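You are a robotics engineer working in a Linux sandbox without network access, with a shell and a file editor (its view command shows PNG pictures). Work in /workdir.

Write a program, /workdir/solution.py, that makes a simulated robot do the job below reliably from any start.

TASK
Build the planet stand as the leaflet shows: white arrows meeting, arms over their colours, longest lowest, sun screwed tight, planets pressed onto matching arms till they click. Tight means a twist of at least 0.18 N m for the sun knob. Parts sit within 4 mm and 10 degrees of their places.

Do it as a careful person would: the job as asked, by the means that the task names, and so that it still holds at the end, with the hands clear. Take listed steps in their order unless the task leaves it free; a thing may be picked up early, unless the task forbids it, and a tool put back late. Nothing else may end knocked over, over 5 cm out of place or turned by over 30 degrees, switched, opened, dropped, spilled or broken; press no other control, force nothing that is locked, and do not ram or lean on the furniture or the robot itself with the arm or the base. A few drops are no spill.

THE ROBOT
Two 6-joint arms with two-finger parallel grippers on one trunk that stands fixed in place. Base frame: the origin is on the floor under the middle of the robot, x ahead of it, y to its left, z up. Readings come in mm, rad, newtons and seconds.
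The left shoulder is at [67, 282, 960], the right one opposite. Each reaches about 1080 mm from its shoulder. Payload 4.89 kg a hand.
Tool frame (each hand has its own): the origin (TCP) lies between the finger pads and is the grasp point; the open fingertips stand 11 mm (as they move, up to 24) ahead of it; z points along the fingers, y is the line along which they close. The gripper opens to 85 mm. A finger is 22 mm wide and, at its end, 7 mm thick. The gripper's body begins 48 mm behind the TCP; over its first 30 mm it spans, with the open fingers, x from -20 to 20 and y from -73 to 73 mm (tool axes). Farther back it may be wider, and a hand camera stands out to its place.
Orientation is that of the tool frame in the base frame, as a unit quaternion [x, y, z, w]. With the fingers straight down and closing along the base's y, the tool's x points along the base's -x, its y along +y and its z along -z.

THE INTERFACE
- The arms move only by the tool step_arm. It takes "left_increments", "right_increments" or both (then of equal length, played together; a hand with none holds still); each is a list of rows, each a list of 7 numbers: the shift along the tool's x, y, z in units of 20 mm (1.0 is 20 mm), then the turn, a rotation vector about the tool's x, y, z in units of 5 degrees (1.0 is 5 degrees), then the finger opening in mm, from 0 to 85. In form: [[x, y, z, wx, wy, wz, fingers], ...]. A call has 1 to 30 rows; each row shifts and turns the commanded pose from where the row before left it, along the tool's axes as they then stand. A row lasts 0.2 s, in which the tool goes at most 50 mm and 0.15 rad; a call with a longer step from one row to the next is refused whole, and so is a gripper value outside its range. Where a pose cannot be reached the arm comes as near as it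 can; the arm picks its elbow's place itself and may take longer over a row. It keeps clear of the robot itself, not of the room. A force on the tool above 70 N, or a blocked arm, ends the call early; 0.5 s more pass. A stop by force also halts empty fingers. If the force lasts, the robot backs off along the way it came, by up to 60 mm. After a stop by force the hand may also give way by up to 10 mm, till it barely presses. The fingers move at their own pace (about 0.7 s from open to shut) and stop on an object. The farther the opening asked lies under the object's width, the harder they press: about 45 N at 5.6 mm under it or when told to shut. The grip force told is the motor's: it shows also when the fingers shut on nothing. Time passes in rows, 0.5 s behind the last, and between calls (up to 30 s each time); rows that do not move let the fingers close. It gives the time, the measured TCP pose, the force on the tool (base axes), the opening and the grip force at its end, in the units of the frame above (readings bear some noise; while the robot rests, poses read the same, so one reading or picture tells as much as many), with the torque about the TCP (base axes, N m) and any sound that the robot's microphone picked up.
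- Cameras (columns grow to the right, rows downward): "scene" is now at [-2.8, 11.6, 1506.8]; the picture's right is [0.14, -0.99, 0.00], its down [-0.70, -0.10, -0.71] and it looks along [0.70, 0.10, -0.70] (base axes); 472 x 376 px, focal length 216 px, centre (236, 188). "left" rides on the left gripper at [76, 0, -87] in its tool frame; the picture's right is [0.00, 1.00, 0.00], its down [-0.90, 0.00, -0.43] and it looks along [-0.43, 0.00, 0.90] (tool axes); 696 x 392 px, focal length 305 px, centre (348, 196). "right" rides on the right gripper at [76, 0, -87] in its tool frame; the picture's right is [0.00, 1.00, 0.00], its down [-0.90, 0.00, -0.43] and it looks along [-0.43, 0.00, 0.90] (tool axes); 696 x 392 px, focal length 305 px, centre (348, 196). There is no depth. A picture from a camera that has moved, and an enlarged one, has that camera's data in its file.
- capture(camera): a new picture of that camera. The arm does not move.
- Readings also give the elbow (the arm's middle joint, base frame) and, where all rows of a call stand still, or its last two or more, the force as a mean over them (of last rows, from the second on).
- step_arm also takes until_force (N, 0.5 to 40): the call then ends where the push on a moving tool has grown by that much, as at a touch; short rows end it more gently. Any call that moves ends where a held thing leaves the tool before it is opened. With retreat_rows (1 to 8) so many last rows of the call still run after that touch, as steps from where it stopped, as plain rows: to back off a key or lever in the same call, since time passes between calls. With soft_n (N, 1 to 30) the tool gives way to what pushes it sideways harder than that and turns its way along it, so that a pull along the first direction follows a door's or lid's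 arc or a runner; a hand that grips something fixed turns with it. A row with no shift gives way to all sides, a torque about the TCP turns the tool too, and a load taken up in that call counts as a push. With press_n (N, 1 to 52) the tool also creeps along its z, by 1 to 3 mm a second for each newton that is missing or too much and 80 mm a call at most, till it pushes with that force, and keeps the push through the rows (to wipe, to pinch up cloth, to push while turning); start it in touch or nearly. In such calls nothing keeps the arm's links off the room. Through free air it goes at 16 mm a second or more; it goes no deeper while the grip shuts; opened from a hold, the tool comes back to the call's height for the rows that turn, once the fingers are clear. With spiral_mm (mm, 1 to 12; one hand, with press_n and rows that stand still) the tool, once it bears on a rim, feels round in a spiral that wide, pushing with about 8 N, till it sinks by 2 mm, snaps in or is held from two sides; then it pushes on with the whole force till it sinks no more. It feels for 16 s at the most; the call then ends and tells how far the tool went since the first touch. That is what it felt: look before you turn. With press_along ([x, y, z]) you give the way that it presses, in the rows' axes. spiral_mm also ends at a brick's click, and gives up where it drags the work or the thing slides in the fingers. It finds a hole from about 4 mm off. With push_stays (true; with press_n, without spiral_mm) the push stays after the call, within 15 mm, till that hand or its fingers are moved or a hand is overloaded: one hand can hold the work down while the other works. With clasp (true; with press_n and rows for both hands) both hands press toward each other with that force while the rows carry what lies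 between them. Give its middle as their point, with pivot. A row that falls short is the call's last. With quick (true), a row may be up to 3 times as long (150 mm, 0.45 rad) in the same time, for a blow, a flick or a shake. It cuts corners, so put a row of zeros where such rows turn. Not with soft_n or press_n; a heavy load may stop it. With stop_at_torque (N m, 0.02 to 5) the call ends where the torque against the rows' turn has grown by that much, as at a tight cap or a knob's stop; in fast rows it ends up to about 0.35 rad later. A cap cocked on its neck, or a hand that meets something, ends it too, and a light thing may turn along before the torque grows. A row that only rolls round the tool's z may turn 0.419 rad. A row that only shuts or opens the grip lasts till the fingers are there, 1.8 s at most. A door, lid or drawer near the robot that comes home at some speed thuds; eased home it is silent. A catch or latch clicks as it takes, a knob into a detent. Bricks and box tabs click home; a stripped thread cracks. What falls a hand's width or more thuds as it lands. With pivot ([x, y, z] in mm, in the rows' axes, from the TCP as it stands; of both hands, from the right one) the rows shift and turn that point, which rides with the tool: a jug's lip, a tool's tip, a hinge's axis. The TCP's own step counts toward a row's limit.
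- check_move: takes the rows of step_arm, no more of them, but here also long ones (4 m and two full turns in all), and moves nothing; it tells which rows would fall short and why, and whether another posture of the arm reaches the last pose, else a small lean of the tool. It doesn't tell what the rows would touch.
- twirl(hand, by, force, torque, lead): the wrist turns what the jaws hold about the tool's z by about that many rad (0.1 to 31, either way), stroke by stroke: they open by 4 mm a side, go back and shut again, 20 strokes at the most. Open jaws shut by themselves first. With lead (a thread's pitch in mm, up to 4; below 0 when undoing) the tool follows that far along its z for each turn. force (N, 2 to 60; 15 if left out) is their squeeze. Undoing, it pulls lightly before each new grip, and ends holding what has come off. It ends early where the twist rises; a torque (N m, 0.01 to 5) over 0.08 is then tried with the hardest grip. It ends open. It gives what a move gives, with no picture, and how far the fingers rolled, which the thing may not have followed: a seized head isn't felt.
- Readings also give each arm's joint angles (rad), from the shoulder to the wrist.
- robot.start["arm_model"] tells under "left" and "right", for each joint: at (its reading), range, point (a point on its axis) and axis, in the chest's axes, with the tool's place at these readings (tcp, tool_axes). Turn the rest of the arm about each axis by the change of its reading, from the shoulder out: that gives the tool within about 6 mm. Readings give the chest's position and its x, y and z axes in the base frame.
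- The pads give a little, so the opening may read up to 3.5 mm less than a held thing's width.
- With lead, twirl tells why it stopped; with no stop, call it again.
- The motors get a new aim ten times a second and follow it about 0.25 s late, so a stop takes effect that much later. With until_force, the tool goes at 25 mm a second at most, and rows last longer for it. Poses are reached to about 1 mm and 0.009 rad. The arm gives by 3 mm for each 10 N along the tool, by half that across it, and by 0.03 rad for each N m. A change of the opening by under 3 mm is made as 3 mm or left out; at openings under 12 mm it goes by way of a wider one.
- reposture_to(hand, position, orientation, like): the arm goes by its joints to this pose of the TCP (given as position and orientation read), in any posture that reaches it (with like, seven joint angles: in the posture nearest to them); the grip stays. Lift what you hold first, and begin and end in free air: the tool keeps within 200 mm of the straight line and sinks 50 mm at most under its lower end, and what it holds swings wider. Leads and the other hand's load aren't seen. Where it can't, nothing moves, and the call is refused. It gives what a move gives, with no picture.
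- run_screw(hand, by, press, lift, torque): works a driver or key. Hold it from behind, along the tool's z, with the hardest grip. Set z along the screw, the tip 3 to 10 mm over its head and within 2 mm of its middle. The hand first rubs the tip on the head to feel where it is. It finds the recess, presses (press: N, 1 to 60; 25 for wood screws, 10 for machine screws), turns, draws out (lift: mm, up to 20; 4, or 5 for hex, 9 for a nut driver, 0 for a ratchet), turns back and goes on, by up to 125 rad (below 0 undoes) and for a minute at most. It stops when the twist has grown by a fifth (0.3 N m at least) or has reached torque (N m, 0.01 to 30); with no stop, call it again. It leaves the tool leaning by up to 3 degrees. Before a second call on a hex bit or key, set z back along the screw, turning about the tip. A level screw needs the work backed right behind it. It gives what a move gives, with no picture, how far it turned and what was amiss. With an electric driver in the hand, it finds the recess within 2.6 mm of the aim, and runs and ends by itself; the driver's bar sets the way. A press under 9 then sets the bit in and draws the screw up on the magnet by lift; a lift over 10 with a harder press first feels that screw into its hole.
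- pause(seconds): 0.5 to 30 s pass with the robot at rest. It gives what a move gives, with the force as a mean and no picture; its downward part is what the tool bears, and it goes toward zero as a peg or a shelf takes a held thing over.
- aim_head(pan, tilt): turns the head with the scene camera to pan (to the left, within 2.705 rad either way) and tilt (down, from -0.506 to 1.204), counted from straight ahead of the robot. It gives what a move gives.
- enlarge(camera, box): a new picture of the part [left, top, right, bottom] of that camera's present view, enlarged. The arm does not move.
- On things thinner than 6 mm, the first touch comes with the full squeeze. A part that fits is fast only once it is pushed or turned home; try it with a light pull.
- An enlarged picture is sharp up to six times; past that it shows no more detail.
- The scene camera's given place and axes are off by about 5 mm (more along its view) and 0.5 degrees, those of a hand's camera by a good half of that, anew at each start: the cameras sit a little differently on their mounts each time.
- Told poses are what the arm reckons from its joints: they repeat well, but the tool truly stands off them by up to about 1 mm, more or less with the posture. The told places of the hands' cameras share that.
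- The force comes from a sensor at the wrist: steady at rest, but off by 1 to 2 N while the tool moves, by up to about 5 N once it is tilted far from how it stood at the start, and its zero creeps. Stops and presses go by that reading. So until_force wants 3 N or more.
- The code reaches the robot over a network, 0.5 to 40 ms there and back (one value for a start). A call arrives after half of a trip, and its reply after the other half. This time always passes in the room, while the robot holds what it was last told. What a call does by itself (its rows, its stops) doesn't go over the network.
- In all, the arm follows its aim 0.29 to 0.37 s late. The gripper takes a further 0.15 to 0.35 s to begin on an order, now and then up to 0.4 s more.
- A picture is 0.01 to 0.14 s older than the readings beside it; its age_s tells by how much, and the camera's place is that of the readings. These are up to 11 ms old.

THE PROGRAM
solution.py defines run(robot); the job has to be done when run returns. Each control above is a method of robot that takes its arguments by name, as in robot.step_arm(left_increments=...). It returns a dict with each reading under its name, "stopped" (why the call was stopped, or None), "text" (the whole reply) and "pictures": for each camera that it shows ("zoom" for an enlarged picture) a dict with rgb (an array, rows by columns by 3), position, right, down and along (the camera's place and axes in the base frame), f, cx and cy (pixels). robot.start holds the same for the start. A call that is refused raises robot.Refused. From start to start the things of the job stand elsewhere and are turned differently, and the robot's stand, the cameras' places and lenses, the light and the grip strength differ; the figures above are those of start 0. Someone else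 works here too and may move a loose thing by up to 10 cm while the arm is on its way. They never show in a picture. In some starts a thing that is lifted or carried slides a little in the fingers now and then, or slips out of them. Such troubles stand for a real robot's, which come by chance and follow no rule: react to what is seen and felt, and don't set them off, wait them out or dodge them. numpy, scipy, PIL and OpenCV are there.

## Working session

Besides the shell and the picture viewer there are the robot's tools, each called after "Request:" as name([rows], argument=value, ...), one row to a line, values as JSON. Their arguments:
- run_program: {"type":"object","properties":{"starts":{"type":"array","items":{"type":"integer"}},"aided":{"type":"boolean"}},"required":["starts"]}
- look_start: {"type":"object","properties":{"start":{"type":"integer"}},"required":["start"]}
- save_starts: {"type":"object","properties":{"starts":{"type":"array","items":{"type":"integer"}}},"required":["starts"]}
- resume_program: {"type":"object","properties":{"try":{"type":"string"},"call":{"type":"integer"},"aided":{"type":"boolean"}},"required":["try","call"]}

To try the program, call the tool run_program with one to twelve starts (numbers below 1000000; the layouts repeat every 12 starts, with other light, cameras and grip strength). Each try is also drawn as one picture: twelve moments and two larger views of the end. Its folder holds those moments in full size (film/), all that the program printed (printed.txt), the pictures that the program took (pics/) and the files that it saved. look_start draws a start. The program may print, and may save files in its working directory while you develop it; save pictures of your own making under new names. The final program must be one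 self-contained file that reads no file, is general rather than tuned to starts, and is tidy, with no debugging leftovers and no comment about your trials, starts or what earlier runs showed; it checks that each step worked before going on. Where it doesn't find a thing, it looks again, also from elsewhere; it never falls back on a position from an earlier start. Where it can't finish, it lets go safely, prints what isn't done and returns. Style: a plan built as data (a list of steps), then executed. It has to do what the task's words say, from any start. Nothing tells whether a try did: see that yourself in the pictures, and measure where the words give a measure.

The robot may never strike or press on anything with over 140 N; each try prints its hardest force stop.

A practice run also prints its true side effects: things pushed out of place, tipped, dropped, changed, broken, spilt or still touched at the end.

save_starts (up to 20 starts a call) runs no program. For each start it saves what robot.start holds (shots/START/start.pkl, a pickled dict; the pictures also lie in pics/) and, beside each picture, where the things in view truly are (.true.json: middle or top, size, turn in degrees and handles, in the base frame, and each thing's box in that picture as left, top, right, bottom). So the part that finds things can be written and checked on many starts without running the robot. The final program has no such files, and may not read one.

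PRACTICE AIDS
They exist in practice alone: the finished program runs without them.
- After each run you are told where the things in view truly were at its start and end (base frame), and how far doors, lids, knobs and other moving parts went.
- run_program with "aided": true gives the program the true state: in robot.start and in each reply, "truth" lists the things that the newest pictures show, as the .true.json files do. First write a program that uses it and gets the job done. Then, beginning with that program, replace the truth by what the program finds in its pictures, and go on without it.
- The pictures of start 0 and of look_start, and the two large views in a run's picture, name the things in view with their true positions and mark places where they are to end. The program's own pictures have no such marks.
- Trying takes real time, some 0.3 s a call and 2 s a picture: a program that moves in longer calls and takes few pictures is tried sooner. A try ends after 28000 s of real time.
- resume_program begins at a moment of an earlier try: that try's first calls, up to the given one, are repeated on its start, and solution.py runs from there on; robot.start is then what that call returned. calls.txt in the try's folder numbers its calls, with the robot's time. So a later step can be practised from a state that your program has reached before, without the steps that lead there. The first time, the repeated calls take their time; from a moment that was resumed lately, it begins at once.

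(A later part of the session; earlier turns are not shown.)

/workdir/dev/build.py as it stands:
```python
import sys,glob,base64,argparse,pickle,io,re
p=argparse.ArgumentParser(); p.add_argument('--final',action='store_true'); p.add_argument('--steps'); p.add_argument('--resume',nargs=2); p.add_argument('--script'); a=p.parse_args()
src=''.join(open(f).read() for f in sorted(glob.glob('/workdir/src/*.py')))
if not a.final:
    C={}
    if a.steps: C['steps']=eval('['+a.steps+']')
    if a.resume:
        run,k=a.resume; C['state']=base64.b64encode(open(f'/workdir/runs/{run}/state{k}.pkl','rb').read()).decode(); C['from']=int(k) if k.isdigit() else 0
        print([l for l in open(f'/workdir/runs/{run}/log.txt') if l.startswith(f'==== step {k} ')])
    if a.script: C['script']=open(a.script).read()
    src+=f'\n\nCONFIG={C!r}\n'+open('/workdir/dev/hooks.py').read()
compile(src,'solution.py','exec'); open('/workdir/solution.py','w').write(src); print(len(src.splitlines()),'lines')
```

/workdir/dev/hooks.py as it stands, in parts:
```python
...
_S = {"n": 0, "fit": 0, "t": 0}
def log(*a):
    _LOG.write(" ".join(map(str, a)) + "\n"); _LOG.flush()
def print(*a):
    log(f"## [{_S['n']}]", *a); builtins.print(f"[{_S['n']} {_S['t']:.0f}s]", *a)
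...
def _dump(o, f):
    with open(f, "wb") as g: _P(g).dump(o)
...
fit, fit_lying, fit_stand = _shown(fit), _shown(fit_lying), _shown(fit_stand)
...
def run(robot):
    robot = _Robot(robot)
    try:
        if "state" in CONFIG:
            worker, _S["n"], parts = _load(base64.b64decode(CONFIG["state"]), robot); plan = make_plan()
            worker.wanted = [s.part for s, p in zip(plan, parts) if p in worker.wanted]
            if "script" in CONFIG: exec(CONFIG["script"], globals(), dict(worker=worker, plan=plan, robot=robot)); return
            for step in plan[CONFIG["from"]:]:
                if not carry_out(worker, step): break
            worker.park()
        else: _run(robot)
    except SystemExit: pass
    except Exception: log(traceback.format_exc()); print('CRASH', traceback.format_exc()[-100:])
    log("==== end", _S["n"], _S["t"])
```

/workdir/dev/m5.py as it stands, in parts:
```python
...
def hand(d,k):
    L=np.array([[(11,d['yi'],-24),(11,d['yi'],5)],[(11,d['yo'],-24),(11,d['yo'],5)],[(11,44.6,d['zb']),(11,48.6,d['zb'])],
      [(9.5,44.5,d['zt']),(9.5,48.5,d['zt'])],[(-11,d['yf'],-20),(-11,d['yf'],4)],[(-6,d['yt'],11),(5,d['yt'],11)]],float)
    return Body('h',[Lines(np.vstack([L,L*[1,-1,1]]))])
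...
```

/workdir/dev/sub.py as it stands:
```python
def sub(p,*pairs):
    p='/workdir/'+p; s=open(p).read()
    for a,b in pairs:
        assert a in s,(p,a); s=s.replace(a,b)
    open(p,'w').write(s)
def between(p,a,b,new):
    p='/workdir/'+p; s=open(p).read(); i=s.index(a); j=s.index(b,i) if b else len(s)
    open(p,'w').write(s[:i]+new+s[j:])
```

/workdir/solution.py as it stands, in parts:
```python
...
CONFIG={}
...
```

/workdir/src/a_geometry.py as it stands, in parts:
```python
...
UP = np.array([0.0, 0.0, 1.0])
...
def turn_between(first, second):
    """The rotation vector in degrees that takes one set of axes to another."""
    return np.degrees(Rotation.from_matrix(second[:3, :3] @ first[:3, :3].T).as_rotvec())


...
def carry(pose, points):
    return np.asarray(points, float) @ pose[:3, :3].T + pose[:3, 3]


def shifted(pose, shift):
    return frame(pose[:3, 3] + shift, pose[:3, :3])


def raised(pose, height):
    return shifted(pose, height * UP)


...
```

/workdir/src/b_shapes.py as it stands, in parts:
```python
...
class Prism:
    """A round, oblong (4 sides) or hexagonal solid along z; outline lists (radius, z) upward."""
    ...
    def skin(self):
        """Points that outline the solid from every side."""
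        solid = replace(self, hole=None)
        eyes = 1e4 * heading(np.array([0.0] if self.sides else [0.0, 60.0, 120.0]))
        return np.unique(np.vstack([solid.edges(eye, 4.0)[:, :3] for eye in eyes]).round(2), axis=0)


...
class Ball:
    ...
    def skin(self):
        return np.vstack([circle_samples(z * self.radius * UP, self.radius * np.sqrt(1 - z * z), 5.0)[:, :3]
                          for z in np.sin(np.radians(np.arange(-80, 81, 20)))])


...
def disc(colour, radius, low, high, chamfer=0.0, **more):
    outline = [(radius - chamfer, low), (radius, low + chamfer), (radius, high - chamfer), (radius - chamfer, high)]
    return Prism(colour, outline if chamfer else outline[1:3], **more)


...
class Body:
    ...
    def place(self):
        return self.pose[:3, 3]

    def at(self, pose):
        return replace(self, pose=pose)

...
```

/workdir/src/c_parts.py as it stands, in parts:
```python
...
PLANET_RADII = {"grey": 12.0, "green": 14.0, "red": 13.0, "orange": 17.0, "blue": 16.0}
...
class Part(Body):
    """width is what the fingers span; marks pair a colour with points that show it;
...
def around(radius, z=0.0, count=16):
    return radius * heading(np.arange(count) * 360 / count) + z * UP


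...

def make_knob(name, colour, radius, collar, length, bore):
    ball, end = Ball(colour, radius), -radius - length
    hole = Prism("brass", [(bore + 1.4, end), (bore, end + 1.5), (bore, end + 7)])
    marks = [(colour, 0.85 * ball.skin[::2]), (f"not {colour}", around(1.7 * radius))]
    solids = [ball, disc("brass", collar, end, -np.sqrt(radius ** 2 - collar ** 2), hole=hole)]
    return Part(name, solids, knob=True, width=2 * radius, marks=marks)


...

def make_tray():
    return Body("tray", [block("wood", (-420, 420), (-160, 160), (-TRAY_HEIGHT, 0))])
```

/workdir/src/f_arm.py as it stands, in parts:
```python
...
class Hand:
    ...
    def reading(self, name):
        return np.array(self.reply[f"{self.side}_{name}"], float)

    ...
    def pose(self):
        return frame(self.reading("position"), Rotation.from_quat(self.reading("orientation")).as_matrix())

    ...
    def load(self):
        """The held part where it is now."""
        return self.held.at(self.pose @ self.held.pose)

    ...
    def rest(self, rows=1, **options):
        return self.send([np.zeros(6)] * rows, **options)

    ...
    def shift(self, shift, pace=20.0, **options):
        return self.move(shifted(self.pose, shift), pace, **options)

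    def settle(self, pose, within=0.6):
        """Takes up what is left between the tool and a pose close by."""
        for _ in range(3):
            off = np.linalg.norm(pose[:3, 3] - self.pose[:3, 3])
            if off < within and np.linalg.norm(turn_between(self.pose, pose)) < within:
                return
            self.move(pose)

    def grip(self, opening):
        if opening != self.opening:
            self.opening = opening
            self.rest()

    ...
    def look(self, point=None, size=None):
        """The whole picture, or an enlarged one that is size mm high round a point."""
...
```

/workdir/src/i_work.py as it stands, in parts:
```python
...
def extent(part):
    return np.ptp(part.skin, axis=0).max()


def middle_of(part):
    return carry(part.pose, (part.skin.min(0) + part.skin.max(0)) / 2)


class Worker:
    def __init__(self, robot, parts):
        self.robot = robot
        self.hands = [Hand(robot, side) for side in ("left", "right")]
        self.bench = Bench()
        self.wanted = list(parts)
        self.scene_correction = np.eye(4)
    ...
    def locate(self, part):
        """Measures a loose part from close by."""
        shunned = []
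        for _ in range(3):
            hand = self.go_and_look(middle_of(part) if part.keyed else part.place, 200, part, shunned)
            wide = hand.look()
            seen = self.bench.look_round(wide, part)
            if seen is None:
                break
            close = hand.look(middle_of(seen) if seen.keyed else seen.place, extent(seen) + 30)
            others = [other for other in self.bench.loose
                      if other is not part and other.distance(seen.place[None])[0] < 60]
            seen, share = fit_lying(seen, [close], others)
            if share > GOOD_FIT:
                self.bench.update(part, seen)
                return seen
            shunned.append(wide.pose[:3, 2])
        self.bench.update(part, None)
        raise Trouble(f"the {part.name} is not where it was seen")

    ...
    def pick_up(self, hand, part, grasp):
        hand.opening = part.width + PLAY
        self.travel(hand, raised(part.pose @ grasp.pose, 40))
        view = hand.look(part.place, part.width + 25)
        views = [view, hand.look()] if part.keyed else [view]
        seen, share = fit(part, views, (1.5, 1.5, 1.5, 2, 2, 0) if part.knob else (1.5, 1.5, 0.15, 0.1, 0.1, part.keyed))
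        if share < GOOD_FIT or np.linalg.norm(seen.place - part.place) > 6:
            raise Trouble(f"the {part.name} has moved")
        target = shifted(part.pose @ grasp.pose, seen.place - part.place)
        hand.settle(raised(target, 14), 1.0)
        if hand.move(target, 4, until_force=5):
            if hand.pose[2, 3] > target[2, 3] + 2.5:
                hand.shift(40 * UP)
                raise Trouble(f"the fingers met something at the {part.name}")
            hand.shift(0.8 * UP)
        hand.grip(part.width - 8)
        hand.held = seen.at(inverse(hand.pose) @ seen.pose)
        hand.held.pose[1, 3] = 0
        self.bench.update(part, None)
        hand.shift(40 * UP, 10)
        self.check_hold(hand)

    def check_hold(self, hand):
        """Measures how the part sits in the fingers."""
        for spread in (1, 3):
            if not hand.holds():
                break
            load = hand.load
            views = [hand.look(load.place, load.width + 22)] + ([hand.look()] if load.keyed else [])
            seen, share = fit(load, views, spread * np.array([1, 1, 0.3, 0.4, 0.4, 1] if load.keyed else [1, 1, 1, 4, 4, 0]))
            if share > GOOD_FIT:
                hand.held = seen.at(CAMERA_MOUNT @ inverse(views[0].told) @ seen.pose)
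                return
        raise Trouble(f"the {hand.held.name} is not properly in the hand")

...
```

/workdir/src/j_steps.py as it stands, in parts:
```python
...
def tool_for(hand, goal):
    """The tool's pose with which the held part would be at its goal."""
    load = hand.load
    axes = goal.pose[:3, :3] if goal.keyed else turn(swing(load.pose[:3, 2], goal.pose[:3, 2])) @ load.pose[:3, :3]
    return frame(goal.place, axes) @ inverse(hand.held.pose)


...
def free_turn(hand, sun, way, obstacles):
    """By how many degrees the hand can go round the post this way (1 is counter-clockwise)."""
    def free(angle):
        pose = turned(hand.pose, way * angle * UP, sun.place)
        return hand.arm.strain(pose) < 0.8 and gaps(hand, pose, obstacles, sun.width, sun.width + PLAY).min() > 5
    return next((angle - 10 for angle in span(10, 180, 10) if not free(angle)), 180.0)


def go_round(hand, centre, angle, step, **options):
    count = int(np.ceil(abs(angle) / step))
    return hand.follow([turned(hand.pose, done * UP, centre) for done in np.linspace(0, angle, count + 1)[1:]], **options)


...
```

View /workdir/v/a.png

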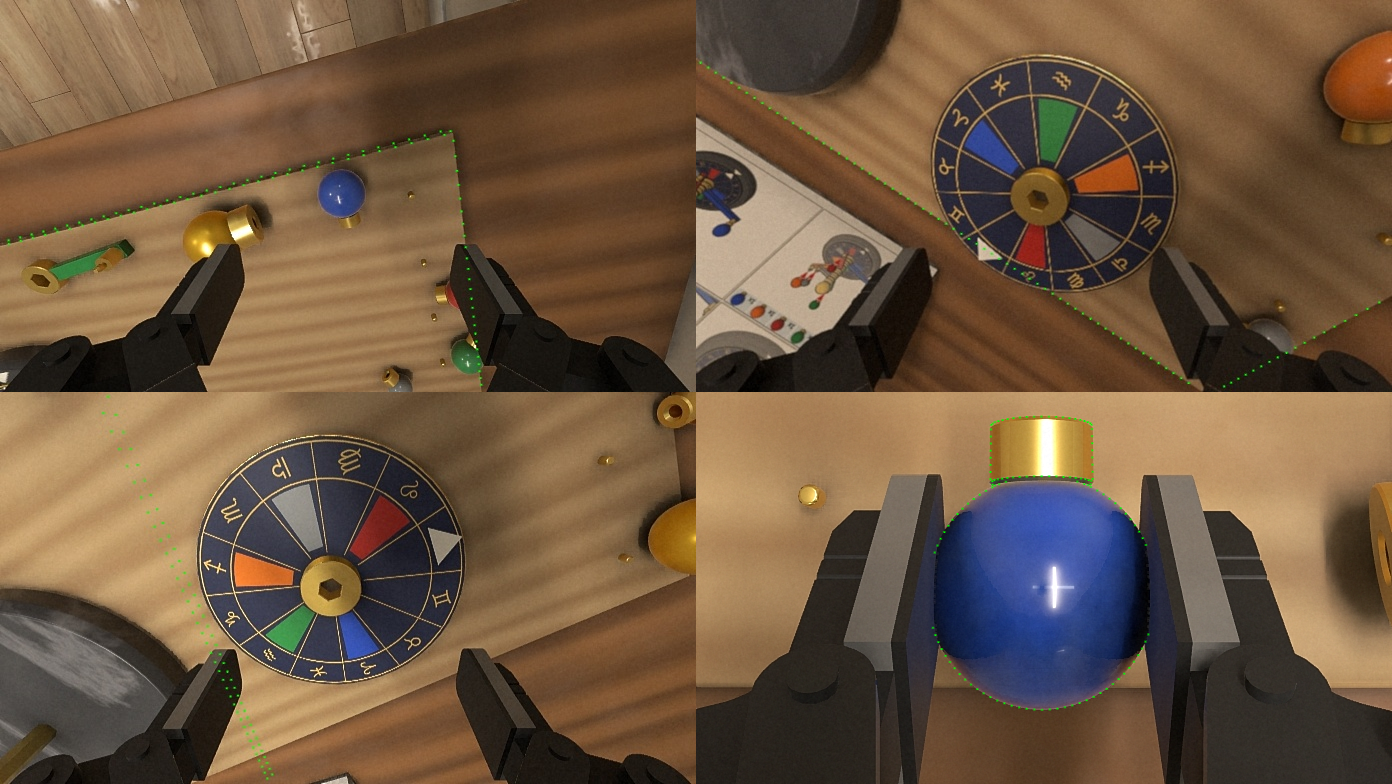

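```bash
cd /workdir; cat > /tmp/e.py <<'E'
import sys; sys.path.insert(0,'/workdir/dev')
from sub import *
between('src/c_parts.py','def make_knob','def make_tray','''def make_knob(name, colour, radius, collar, start, end, bore):
    """A ball with a collar that reaches from start to end below its middle."""
    ball = Ball(colour, radius)
    hole = Prism("brass", [(bore + 1.4, -end), (bore, 1.5 - end), (bore, -start)])
    marks = [(colour, 0.85 * ball.skin[::2]), (f"not {colour}", around(1.7 * radius))]
    return Part(name, [ball, disc("brass", collar, -end, -start, hole=hole)], knob=True, width=2 * radius, marks=marks)


def make_planet(colour):
    radius = PLANET_RADII[colour]
    return make_knob(f"{colour} planet", colour, radius, 7.4, radius - 1, radius + 7.2, 2.9)


def make_sun():
    return make_knob("sun", "brass", 20.0, 14.0, 16.5, 30.0, 4.0)


''')
sub('src/i_work.py',('''def middle_of(part):
    return carry(part.pose, (part.skin.min(0) + part.skin.max(0)) / 2)
''','''def middle_of(part):
    return carry(part.pose, (part.skin.min(0) + part.skin.max(0)) / 2)


def close_ups(hand, part):
    """An enlarged picture of a knob or a ring's hub, and for a long part the whole picture too."""
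    if part.knob:
        return [hand.look(middle_of(part), extent(part) + 22)]
    return [hand.look(part.place, part.width + 24)] + ([hand.look()] if part.keyed else [])
'''),('''        view = hand.look(part.place, part.width + 25)
        views = [view, hand.look()] if part.keyed else [view]
''','''        views = close_ups(hand, part)
'''),('''[hand.look(load.place, load.width + 22)] + ([hand.look()] if load.keyed else [])''','close_ups(hand, load)'),("extent(seen) + 30)","extent(seen) + 36)"))
E
python3 /tmp/e.py; python3 dev/build.py --resume 016_start0 11 --steps 11
```

```text
['==== step 11 sun call 314 time 458.5\n']
1644 lines
```

```bash
cd /workdir; cat > /tmp/e.py <<'E'
import sys; sys.path.insert(0,'/workdir/dev')
from sub import *
sub('dev/hooks.py',('''            if "script" in CONFIG''','''            new = {s.part.name: s.part for s in plan}
            worker.bench.loose = [new[p.name].at(p.pose) for p in worker.bench.loose]
            fresh = Worker(robot, [])
            for o, f in ((worker, fresh), (worker.bench, fresh.bench), *zip(worker.hands, fresh.hands)):
                for a, b in vars(f).items(): vars(o).setdefault(a, b)
            if "script" in CONFIG'''),('''            fresh = Worker(robot, [])
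''','''            robot.start = {**robot.start, "arm_model": pickle.loads(base64.b64decode(CONFIG["model"])), "chest position": [0, 0, 960]}; fresh = Worker(robot, [])
'''))
sub('dev/build.py',("        print([l","        C['model']=base64.b64encode(pickle.dumps(pickle.load(open('/workdir/shots/0/start.pkl','rb'))['arm_model'])).decode()\n        print([l"))
E
python3 /tmp/e.py; python3 dev/build.py --resume 016_start0 11 --steps 11
```

```text
['==== step 11 sun call 314 time 458.5\n']
1649 lines
```

Request:
resume_program(try="016_start0", call=314)

```text
start 0: the program ran to its end; ended at 582 s after 102 calls; force stops 0; side effects: planet sun is still touched; picture: runs/019_start0/film.png
truly, at the start (base frame, mm): zodiac dial middle [861.0, 295.0, 755.0], turned -8.0 degrees; blue planet arm middle [768.0, -117.0, 764.0], turned 91.0 degrees; brass spacer middle [699.0, -225.0, 754.0], turned 130.0 degrees; orange planet arm middle [882.0, -161.0, 764.0], turned -94.0 degrees; brass spacer middle [993.0, -338.0, 745.0], turned 138.0 degrees; red planet arm middle [661.0, 45.0, 764.0], turned 169.0 degrees; brass spacer middle [926.0, -294.0, 754.0], turned 18.0 degrees; green planet arm middle [690.0, 205.0, 764.0], turned 96.0 degrees; brass spacer middle [698.0, -90.0, 754.0], turned 161.0 degrees; grey planet arm middle [938.0, -114.0, 764.0], turned -75.0 degrees; brass spacer middle [773.0, -249.0, 754.0], turned 114.0 degrees; blue planet middle [681.0, 424.0, 765.0], turned -90.0 degrees; orange planet middle [893.0, 531.0, 757.0], turned 67.0 degrees; green planet middle [862.0, 493.0, 762.0], turned 3.0 degrees; grey planet middle [893.0, 423.0, 760.0], turned -149.0 degrees; sun knob middle [686.0, 335.0, 768.0], turned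 95.0 degrees
truly, at the end (base frame, mm): zodiac dial middle [860.0, 85.0, 779.0], turned -90.0 degrees; blue planet arm middle [860.0, 142.0, 801.0], turned 90.0 degrees; brass spacer middle [860.0, 85.0, 882.0], turned -65.0 degrees; orange planet arm middle [902.0, 61.0, 821.0], turned -30.0 degrees; brass spacer middle [860.0, 85.0, 821.0], turned 167.0 degrees; red planet arm middle [825.0, 65.0, 841.0], turned -150.0 degrees; brass spacer middle [861.0, 85.0, 841.0], turned 63.0 degrees; green planet arm middle [888.0, 101.0, 861.0], turned 30.0 degrees; brass spacer middle [860.0, 85.0, 801.0], turned 26.0 degrees; grey planet arm middle [860.0, 60.0, 880.0], turned -90.0 degrees; blue planet middle [680.0, 424.0, 765.0], turned -90.0 degrees; orange planet middle [893.0, 531.0, 757.0], turned 67.0 degrees; red planet middle [789.0, 491.0, 761.0], turned -77.0 degrees; green planet middle [862.0, 493.0, 762.0], turned 3.0 degrees; grey planet middle [893.0, 423.0, 760.0], turned -149.0 degrees; sun knob middle [860.0, 85.0, 918.0], turned 76.0 degrees
[376 540s] [-0.46  0.2  11.55] [0.6 1.  3.1] 0.02
[378 542s] [-0.43  0.32 11.2 ] [1.  1.6 4. ] 0.05
[380 544s] [-0.36  0.25 10.95] [0.6 2.  3.3] 0.11
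[382 547s] [-0.18  0.39  9.45] [0.3 0.8 0.1] -0.11
[384 549s] [-0.27  0.33  9.84] [0.  0.1 0.2] -0.03
[386 551s] [-0.26  0.21  9.84] [ 0.6 -0.5  0.3] 0.04
[388 554s] [0.15 0.17 9.95] [ 0.7 -0.3  0. ] -0.02
[390 556s] [ 0.25 -0.19  9.44] [0.4 0.3 0.8] -0.04
[392 558s] [0.4  0.08 9.78] [-0.1 -0.1 -0.1] 0.01
[394 560s] [ 0.19 -0.22  9.56] [0.1 0.1 0.2] 0.0
[396 563s] [ 0.16 -0.05  9.66] [-0.2  0.7  0. ] -0.04
[398 565s] [-0.15 -0.55  8.08] [-3.8 -1.3 -4.7] 0.03
[400 567s] [-0.23 -0.55  7.95] [-1.7 -2.1 -6.6] 0.01
[402 570s] [-0.39 -0.62  8.13] [-3.7 -1.6 -6.2] -0.07
[404 572s] [-0.79 -0.53  8.02] [-4.3 -1.4 -7. ] 0.0
[406 574s] [-0.96 -0.55  8.04] [-4.4 -2.1 -6. ] -0.05
[409 576s] pull [-0.98 -0.53  8.02] [-4.2 -2.1 -8.4]
[411 578s] pull [-0.88 -0.53  8.02] [ -3.8  -2.  -10.8]
[413 580s] pull [-0.87 -0.52  8.01] [ -3.5  -1.9 -12.6]
[415 582s] pull [-0.87 -0.52  8.01] [ -3.2  -1.8 -14.9]
```

```bash
cd /workdir; cat > /tmp/sA.py <<'E'
hand=worker.busy; hand.reply=robot.start; b=worker.bench
goal=plan[11].part.at(b.base.pose@plan[11].part.pose); goal=goal.at(shifted(goal.pose,(hand.load.place-goal.place)*(1,1,0)))
obstacles=b.obstacles(); height=7.5; total=0
hand.shift(-4*UP)
for stroke in range(22):
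    hand.grip(50)
    seen,share=fit(hand.load,close_ups(hand,hand.load),(.5,.5,1.5,.3,.3,0))
    height=seen.place[2]-goal.place[2]
    back=free_turn(hand,goal,1,obstacles); go_round(hand,goal.place,back,8)
    hand.settle(raised(tool_for(hand,goal),height),.5); hand.grip(32)
    angle=free_turn(hand,goal,-1,obstacles); start=hand.pose
    if height>1.3:
        stopped=go_round(hand,goal.place,-angle,8,stop_at_torque=.9)
    else:
        for k in range(int(angle//20)):
            stopped=go_round(hand,goal.place,-20,2,stop_at_torque=.25)
            if stopped: break
    done=turn_between(start,hand.pose)[2]; print(total,round(height,2),round(share,2),round(done),bool(stopped)); total-=round(done)
    if stopped: break
hand.rest(3); T=hand.reading("ft_torque")[2]; hand.grip(50); hand.rest(3); T0=hand.reading("ft_torque")[2]; print("twist",T-T0)
_dump((worker, _S["n"], [s.part for s in plan]), "stateB.pkl"); log("==== step B ",_S["n"])
hand.grip(32); start=hand.pose
for _ in range(14):
    go_round(hand,goal.place,-2,1); hand.rest(3); T=hand.reading("ft_torque")[2]-T0
    print(turn_between(start,hand.pose)[2].round(1),T.round(2))
    if T>.6: break
hand.grip(50)
E
python3 dev/build.py --resume 019_start0 A --script /tmp/sA.py; sed -i 's/exec(CONFIG\["script"\], globals(), dict(worker=worker, plan=plan, robot=robot))/exec(CONFIG["script"], dict(globals(), worker=worker, plan=plan, robot=robot))/' dev/hooks.py; python3 dev/build.py --resume 019_start0 A --script /tmp/sA.py; tail -2 runs/019_start0/calls.txt | cut -c1-200
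```

```text
[]
1649 lines
[]
1649 lines
415 582.5 s step_arm
416 582.5 s enlarge
```

Request:
resume_program(try="019_start0", call=415)

```text
start 0: the program ran to its end; ended at 906 s after 169 calls; force stops 0; side effects: none; picture: runs/020_start0/film.png
truly, at the start (base frame, mm): zodiac dial middle [861.0, 295.0, 755.0], turned -8.0 degrees; blue planet arm middle [768.0, -117.0, 764.0], turned 91.0 degrees; brass spacer middle [699.0, -225.0, 754.0], turned 130.0 degrees; orange planet arm middle [882.0, -161.0, 764.0], turned -94.0 degrees; brass spacer middle [993.0, -338.0, 745.0], turned 138.0 degrees; red planet arm middle [661.0, 45.0, 764.0], turned 169.0 degrees; brass spacer middle [926.0, -294.0, 754.0], turned 18.0 degrees; green planet arm middle [690.0, 205.0, 764.0], turned 96.0 degrees; brass spacer middle [698.0, -90.0, 754.0], turned 161.0 degrees; grey planet arm middle [938.0, -114.0, 764.0], turned -75.0 degrees; brass spacer middle [773.0, -249.0, 754.0], turned 114.0 degrees; blue planet middle [681.0, 424.0, 765.0], turned -90.0 degrees; orange planet middle [893.0, 531.0, 757.0], turned 67.0 degrees; green planet middle [862.0, 493.0, 762.0], turned 3.0 degrees; grey planet middle [893.0, 423.0, 760.0], turned -149.0 degrees; sun knob middle [686.0, 335.0, 768.0], turned 95.0 degrees
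truly, at the end (base frame, mm): zodiac dial middle [860.0, 84.0, 779.0], turned -91.0 degrees; blue planet arm middle [861.0, 141.0, 801.0], turned 90.0 degrees; brass spacer middle [860.0, 85.0, 880.0], turned -69.0 degrees; orange planet arm middle [901.0, 59.0, 821.0], turned -32.0 degrees; brass spacer middle [859.0, 85.0, 821.0], turned 165.0 degrees; red planet arm middle [824.0, 65.0, 840.0], turned -152.0 degrees; brass spacer middle [860.0, 84.0, 840.0], turned 60.0 degrees; brass spacer middle [860.0, 84.0, 801.0], turned 26.0 degrees; grey planet arm middle [859.0, 60.0, 880.0], turned -94.0 degrees; blue planet middle [679.0, 424.0, 765.0], turned -90.0 degrees; orange planet middle [893.0, 531.0, 757.0], turned 67.0 degrees; red planet middle [789.0, 490.0, 761.0], turned -78.0 degrees; green planet middle [862.0, 493.0, 762.0], turned 3.0 degrees; grey planet middle [893.0, 422.0, 760.0], turned -149.0 degrees; sun knob middle [860.0, 84.0, 910.0], turned -32.0 degrees; planet stand base middle [860.0, 84.0, 824.0], turned -90.0 degrees
[425 600s] 0 7.21 0.93 -160 False
[433 617s] 160 6.72 0.62 -160 False
[439 631s] 320 6.13 0.55 -160 False
[447 647s] 480 5.6 0.48 -160 False
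[455 663s] 640 4.98 0.57 -160 False
[463 680s] 800 4.71 0.64 -160 False
[470 696s] 960 3.82 0.55 -160 False
[478 712s] 1120 3.49 0.57 -160 False
[486 728s] 1280 2.8 0.72 -160 False
[494 744s] 1440 1.87 0.64 -160 False
[501 759s] 1600 1.54 0.5 -160 False
[514 790s] 1760 1.09 0.63 -160 False
[529 823s] 1920 0.82 0.81 -160 False
[544 856s] 2080 0.04 0.43 -160 False
[552 867s] 2240 -0.31 0.45 -1 True
[555 870s] twist -0.1
[558 875s] -1.8 0.15
[560 877s] -3.6 0.25
[562 879s] -5.7 0.2
[564 882s] -7.5 0.24
[566 884s] -9.7 0.28
[568 886s] -11.4 0.34
[570 888s] -13.6 0.31
[572 891s] -15.4 0.35
[574 893s] -17.5 0.38
[576 895s] -19.4 0.41
[578 898s] -21.5 0.43
[580 900s] -23.5 0.47
[582 902s] -25.4 0.51
[584 904s] -27.4 0.52
```

```bash
cd /workdir && ls && wc -l src/*.py dev/*.py && cat src/a_geometry.py src/b_shapes.py src/c_parts.py
```

```text
dev
mont.py
pics
runs
shots
solution.py
src
start0
v
   100 src/a_geometry.py
   153 src/b_shapes.py
   107 src/c_parts.py
   146 src/d_fit.py
    68 src/e_spot.py
   199 src/f_arm.py
   147 src/g_bench.py
   215 src/h_plan.py
   223 src/i_work.py
   184 src/j_steps.py
    15 dev/b1.py
    13 dev/build.py
    27 dev/c1.py
    50 dev/cal.py
    37 dev/dims.py
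    25 dev/e1.py
    40 dev/e2.py
    34 dev/e3.py
    64 dev/e4.py
    15 dev/eng.py
   104 dev/hooks.py
    12 dev/ld.py
    59 dev/lib0.py
    55 dev/m1.py
     7 dev/m2.py
    38 dev/m3.py
     7 dev/m4.py
    31 dev/m5.py
    28 dev/m6.py
    20 dev/ov.py
    21 dev/p1.py
    10 dev/p2.py
    16 dev/p3.py
    18 dev/pic.py
     8 dev/sub.py
    17 dev/t1.py
    20 dev/t2.py
     6 dev/t3.py
    20 dev/t4.py
  2359 total
"""Builds the planet stand: dial, five arms with spacers, sun knob, five planets.

Lengths are in mm, forces in N, angles in degrees.  A frame is a 4x4 matrix.
"""
from dataclasses import dataclass, field, replace
from functools import cached_property, lru_cache
from itertools import product

import cv2
import numpy as np
from scipy.ndimage import gaussian_filter1d
from scipy.spatial.transform import Rotation

# --------------------------------------------------------------------------
# Frames
# --------------------------------------------------------------------------

UP = np.array([0.0, 0.0, 1.0])


def frame(place=(0, 0, 0), axes=None):
    result = np.eye(4)
    result[:3, 3] = place
    if axes is not None:
        result[:3, :3] = axes
    return result


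def turn(vector):
    """The rotation matrix of a rotation vector in degrees."""
    return Rotation.from_rotvec(np.radians(vector)).as_matrix()


def turn_between(first, second):
    """The rotation vector in degrees that takes one set of axes to another."""
    return np.degrees(Rotation.from_matrix(second[:3, :3] @ first[:3, :3].T).as_rotvec())


def inverse(pose):
    return frame(-pose[:3, :3].T @ pose[:3, 3], pose[:3, :3].T)


def carry(pose, points):
    return np.asarray(points, float) @ pose[:3, :3].T + pose[:3, 3]


def shifted(pose, shift):
    return frame(pose[:3, 3] + shift, pose[:3, :3])


def raised(pose, height):
    return shifted(pose, height * UP)


def turned(pose, vector, pivot=None):
    """The pose turned about a pivot (its own origin if none is given)."""
    pivot = pose[:3, 3] if pivot is None else pivot
    rotation = turn(vector)
    return frame(pivot + rotation @ (pose[:3, 3] - pivot), rotation @ pose[:3, :3])


def unit(vectors):
    return vectors / np.maximum(np.linalg.norm(vectors, axis=-1, keepdims=True), 1e-9)


def heading(degrees):
    radians = np.radians(np.asarray(degrees, float))
    return np.stack([np.cos(radians), np.sin(radians), np.zeros_like(radians)], -1)


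def bearing(vector):
    return float(np.degrees(np.arctan2(vector[1], vector[0])))


def wrapped(degrees):
    return (degrees + 180) % 360 - 180


def swing(first, second):
    """The shortest rotation vector that takes one direction to another."""
    axis = np.cross(first, second)
    return unit(axis) * np.degrees(np.arctan2(np.linalg.norm(axis), np.dot(first, second)))


def tilt_of(pose):
    return float(np.degrees(np.arccos(np.clip(pose[2, 2], -1, 1))))


def level(place, yaw=0.0):
    return frame(place, turn(yaw * UP))


def span(low, high, step):
    return np.arange(low, high + step / 2, step, dtype=float)


def grid(xs, ys, height):
    return np.stack(np.meshgrid(xs, ys, [height]), -1).reshape(-1, 3)


# --------------------------------------------------------------------------
# Shapes
# --------------------------------------------------------------------------

def line_samples(start, end, spacing):
    """Points along a straight edge, each with the edge's direction: rows of six."""
    count = int(np.clip(round(np.linalg.norm(end - start) / spacing), 1, 120))
    points = start + np.outer((np.arange(count) + 0.5) / count, end - start)
    return np.hstack([points, np.tile(unit(end - start), (count, 1))])


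def circle_samples(centre, radius, spacing, axes=np.eye(3)):
    count = int(np.clip(2 * np.pi * radius / spacing, 12, 96))
    angles = np.arange(count) * 360 / count
    return np.hstack([centre + radius * heading(angles) @ axes.T, heading(angles + 90) @ axes.T])


@dataclass
class Prism:
    """A round, oblong (4 sides) or hexagonal solid along z; outline lists (radius, z) upward."""
    colour: str
    outline: list
    sides: int = 0
    at: tuple = (0.0, 0.0)
    longer: float = 0.0
    hole: "Prism" = None

    def beside(self, points):
        x, y = abs(points[..., 0] - self.at[0]), abs(points[..., 1] - self.at[1])
        if self.sides == 6:
            across = np.maximum(x, 0.5 * x + 0.866 * y)
        elif self.sides == 4:
            across = np.maximum(x - self.longer, y)
        else:
            across = np.hypot(x, y)
        radii, heights = np.transpose(self.outline)
        return across - np.interp(points[..., 2], heights, radii)

    def distance(self, points):
        z = points[..., 2]
        result = np.maximum(self.beside(points), np.maximum(self.outline[0][1] - z, z - self.outline[-1][1]))
        return result if self.hole is None else np.maximum(result, -self.hole.beside(points))

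    def upright_edges(self, radius, z, eye):
        """Where the upright edges, or a round solid's flanks as seen from the eye, pass at height z."""
        if self.sides == 4:
            flat = np.array([[1, 1, 0], [-1, 1, 0], [-1, -1, 0], [1, -1, 0]]) * [radius + self.longer, radius, 0]
        elif self.sides == 6:
            flat = heading(np.arange(30.0, 390, 60)) * radius / 0.866
        else:
            toward = eye[:2] - self.at
            half = np.degrees(np.arccos(min(radius / max(np.linalg.norm(toward), 1e-6), 1.0)))
            flat = heading(bearing(toward) + np.array([-half, half])) * radius
        return flat + [*self.at, z]

    def edges(self, eye, spacing):
        rings = [self.upright_edges(radius, z, eye) for radius, z in self.outline]
        found = [line_samples(a, b, spacing) for low, high in zip(rings, rings[1:])
                 for a, b in zip(low, high) if np.linalg.norm(b - a) > spacing / 2]
        for ring, (radius, z) in zip(rings, self.outline):
            if self.sides:
                found += [line_samples(a, b, spacing) for a, b in zip(ring, np.roll(ring, 1, 0))]
            else:
                found.append(circle_samples(np.array([*self.at, z]), radius, spacing))
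        return np.vstack(found + ([self.hole.edges(eye, spacing)] if self.hole else []))

    @cached_property
    def skin(self):
        """Points that outline the solid from every side."""
        solid = replace(self, hole=None)
        eyes = 1e4 * heading(np.array([0.0] if self.sides else [0.0, 60.0, 120.0]))
        return np.unique(np.vstack([solid.edges(eye, 4.0)[:, :3] for eye in eyes]).round(2), axis=0)


@dataclass
class Ball:
    colour: str
    radius: float

    def distance(self, points):
        return np.linalg.norm(points, axis=-1) - self.radius

    def edges(self, eye, spacing):
        share = self.radius / np.linalg.norm(eye)
        return circle_samples(eye * share ** 2, self.radius * np.sqrt(1 - share ** 2), spacing / 2,
                              turn(swing(UP, unit(eye))))

    @cached_property
    def skin(self):
        return np.vstack([circle_samples(z * self.radius * UP, self.radius * np.sqrt(1 - z * z), 5.0)[:, :3]
                          for z in np.sin(np.radians(np.arange(-80, 81, 20)))])


@dataclass
class Print:
    """Straight edges of a pattern on a surface, each given by its two ends."""
    ends: np.ndarray
    colour: str = None

    def distance(self, points):
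        return np.full(points.shape[:-1], np.inf)

    def edges(self, eye, spacing):
        return np.vstack([line_samples(start, end, spacing) for start, end in np.asarray(self.ends, float)])

    @cached_property
    def skin(self):
        return np.reshape(self.ends, (-1, 3))


def disc(colour, radius, low, high, chamfer=0.0, **more):
    outline = [(radius - chamfer, low), (radius, low + chamfer), (radius, high - chamfer), (radius - chamfer, high)]
    return Prism(colour, outline if chamfer else outline[1:3], **more)


def block(colour, xs, ys, zs):
    half_x, half_y = abs(xs[1] - xs[0]) / 2, abs(ys[1] - ys[0]) / 2
    return Prism(colour, [(half_y, min(zs)), (half_y, max(zs))], 4, (np.mean(xs), np.mean(ys)), half_x - half_y)


@dataclass(eq=False)
class Body:
    """Solids that move together."""
    name: str
    solids: list
    pose: np.ndarray = field(default_factory=frame)
    skin: np.ndarray = None

    def __post_init__(self):
        if self.skin is None:
            self.skin = np.vstack([solid.skin for solid in self.solids])

    @property
    def place(self):
        return self.pose[:3, 3]

    def at(self, pose):
        return replace(self, pose=pose)

    def points(self):
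        return carry(self.pose, self.skin)

    def distance(self, points):
        local = carry(inverse(self.pose), points)
        return np.min([solid.distance(local) for solid in self.solids], axis=0)


def gap_between(first, second):
    """The least distance between two bodies; below zero where they overlap."""
    gap = second.distance(first.points()).min()
    return gap if gap > 45 else min(gap, first.distance(second.points()).min())


# --------------------------------------------------------------------------
# The kit.  A ring's origin is the middle of its hole, a knob's the middle of
# its ball, the base's the foot of the post.  z is up when a part is in place;
# x runs along an arm, and the white arrows lie on y.
# --------------------------------------------------------------------------

ARM_LENGTHS = {"blue": 122.0, "orange": 104.0, "red": 88.0, "green": 72.0, "grey": 56.0}
SECTORS = {"blue": 0.0, "red": 120.0, "grey": 180.0, "orange": 240.0, "green": 300.0}
PLANET_RADII = {"grey": 12.0, "green": 14.0, "red": 13.0, "orange": 17.0, "blue": 16.0}
BASE_HEIGHT, TRAY_HEIGHT = 24.0, 9.0
HEX_HEIGHT, POST_HEIGHT = 113.0, 125.0
BOSS_TOP, PEG_TOP = 17.0, 25.0


@dataclass(eq=False)
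class Part(Body):
    """width is what the fingers span; marks pair a colour with points that show it;
    way is how far the part goes down its post or peg."""
    knob: bool = False
    keyed: bool = False
    width: float = 0.0
    marks: list = ()
    way: float = 0.0

    @property
    def depth(self):
        """How far the underside lies below the origin."""
        return -self.skin[:, 2].min()


def around(radius, z=0.0, count=16):
    return radius * heading(np.arange(count) * 360 / count) + z * UP


def arrow(tip, foot, z):
    corners = np.array([(0, tip, z), (12, foot, z), (-12, foot, z)], float)
    inside = np.vstack([corners.mean(0), (corners + corners.mean(0)) / 2])
    return Print(np.stack([corners, np.roll(corners, 1, 0)], 1)), ("white", inside)


def hexagonal_hole(low, high):
    return disc("brass", 6.4, low, high, sides=6)


def make_post():
    return Body("post", [
        Prism("brass", [(6, 0), (6, HEX_HEIGHT - 3.4), (4.3, HEX_HEIGHT + 0.4)], sides=6),
        Prism("brass", [(4, HEX_HEIGHT + 0.4), (4, POST_HEIGHT - 1.5), (3, POST_HEIGHT)])])


def make_base():
    outline, white = arrow(82, 94.3, 0.1)
    marble = Prism("marble", [(100, -BASE_HEIGHT), (100, -8), (96, 0)])
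    marks = [("marble", np.vstack([around(50), around(75), around(93, count=32), around(97, -18, 32)])),
             ("brass", np.outer(span(20, 110, 10), UP)), white]
    return Part("base", [marble, outline], keyed=True, marks=marks)


def make_dial():
    outline, white = arrow(81.5, 65.5, -4.9)
    corners = np.array([[[radius * heading(angle + side) - 4.9 * UP for radius in (23, 61)]
                         for side in (-11.5, 11.5)] for angle in SECTORS.values()])
    hole = hexagonal_hole(-8, 5)
    solids = [disc("brass", 18, -5, 5, hole=hole), disc("navy", 81.5, -8, -5, hole=hole),
              outline, Print(corners.reshape(-1, 2, 3))]
    marks = [("brass", around(14, 3)), ("navy", 45 * heading(span(30, 330, 60)) - 5 * UP), white]
    marks += [(colour, np.outer(span(30, 54, 8), heading(angle)) - 5 * UP) for colour, angle in SECTORS.items()]
    return Part("dial", solids, keyed=True, width=36, marks=marks)


def make_arm(colour):
    length = ARM_LENGTHS[colour]
    solids = [disc("brass", 14, -5, 5, 0.6, hole=hexagonal_hole(-5, 5)),
              block(colour, (12, length + 7), (-6, 6), (-5, 3)),
              disc("brass", 5.8, 3, BOSS_TOP, at=(length, 0)),
              Prism("brass", [(2.5, BOSS_TOP), (2.5, PEG_TOP - 1.5), (1.2, PEG_TOP)], at=(length, 0))]
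    marks = [("brass", around(11, 3)), (colour, grid(span(22, length - 14, 5), (-3, 3), 0))]
    return Part(f"{colour} arm", solids, keyed=True, width=28, marks=marks)


def make_spacer():
    hole = Prism("brass", [(8.35, -5), (7.35, -4), (7.35, 4), (8.35, 5)])
    marks = [("brass", np.vstack([around(10, 4), around(10.5, -1)])), ("not brass", around(20))]
    return Part("spacer", [disc("brass", 12.5, -5, 5, 0.6, hole=hole)], width=25, marks=marks)


def make_knob(name, colour, radius, collar, start, end, bore):
    """A ball with a collar that reaches from start to end below its middle."""
    ball = Ball(colour, radius)
    hole = Prism("brass", [(bore + 1.4, -end), (bore, 1.5 - end), (bore, -start)])
    marks = [(colour, 0.85 * ball.skin[::2]), (f"not {colour}", around(1.7 * radius))]
    return Part(name, [ball, disc("brass", collar, -end, -start, hole=hole)], knob=True, width=2 * radius, marks=marks)


def make_planet(colour):
    radius = PLANET_RADII[colour]
    return make_knob(f"{colour} planet", colour, radius, 7.4, radius - 1, radius + 7.2, 2.9)


def make_sun():
    return make_knob("sun", "brass", 20.0, 14.0, 16.5, 30.0, 4.0)


def make_tray():
    return Body("tray", [block("wood", (-420, 420), (-160, 160), (-TRAY_HEIGHT, 0))])
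```

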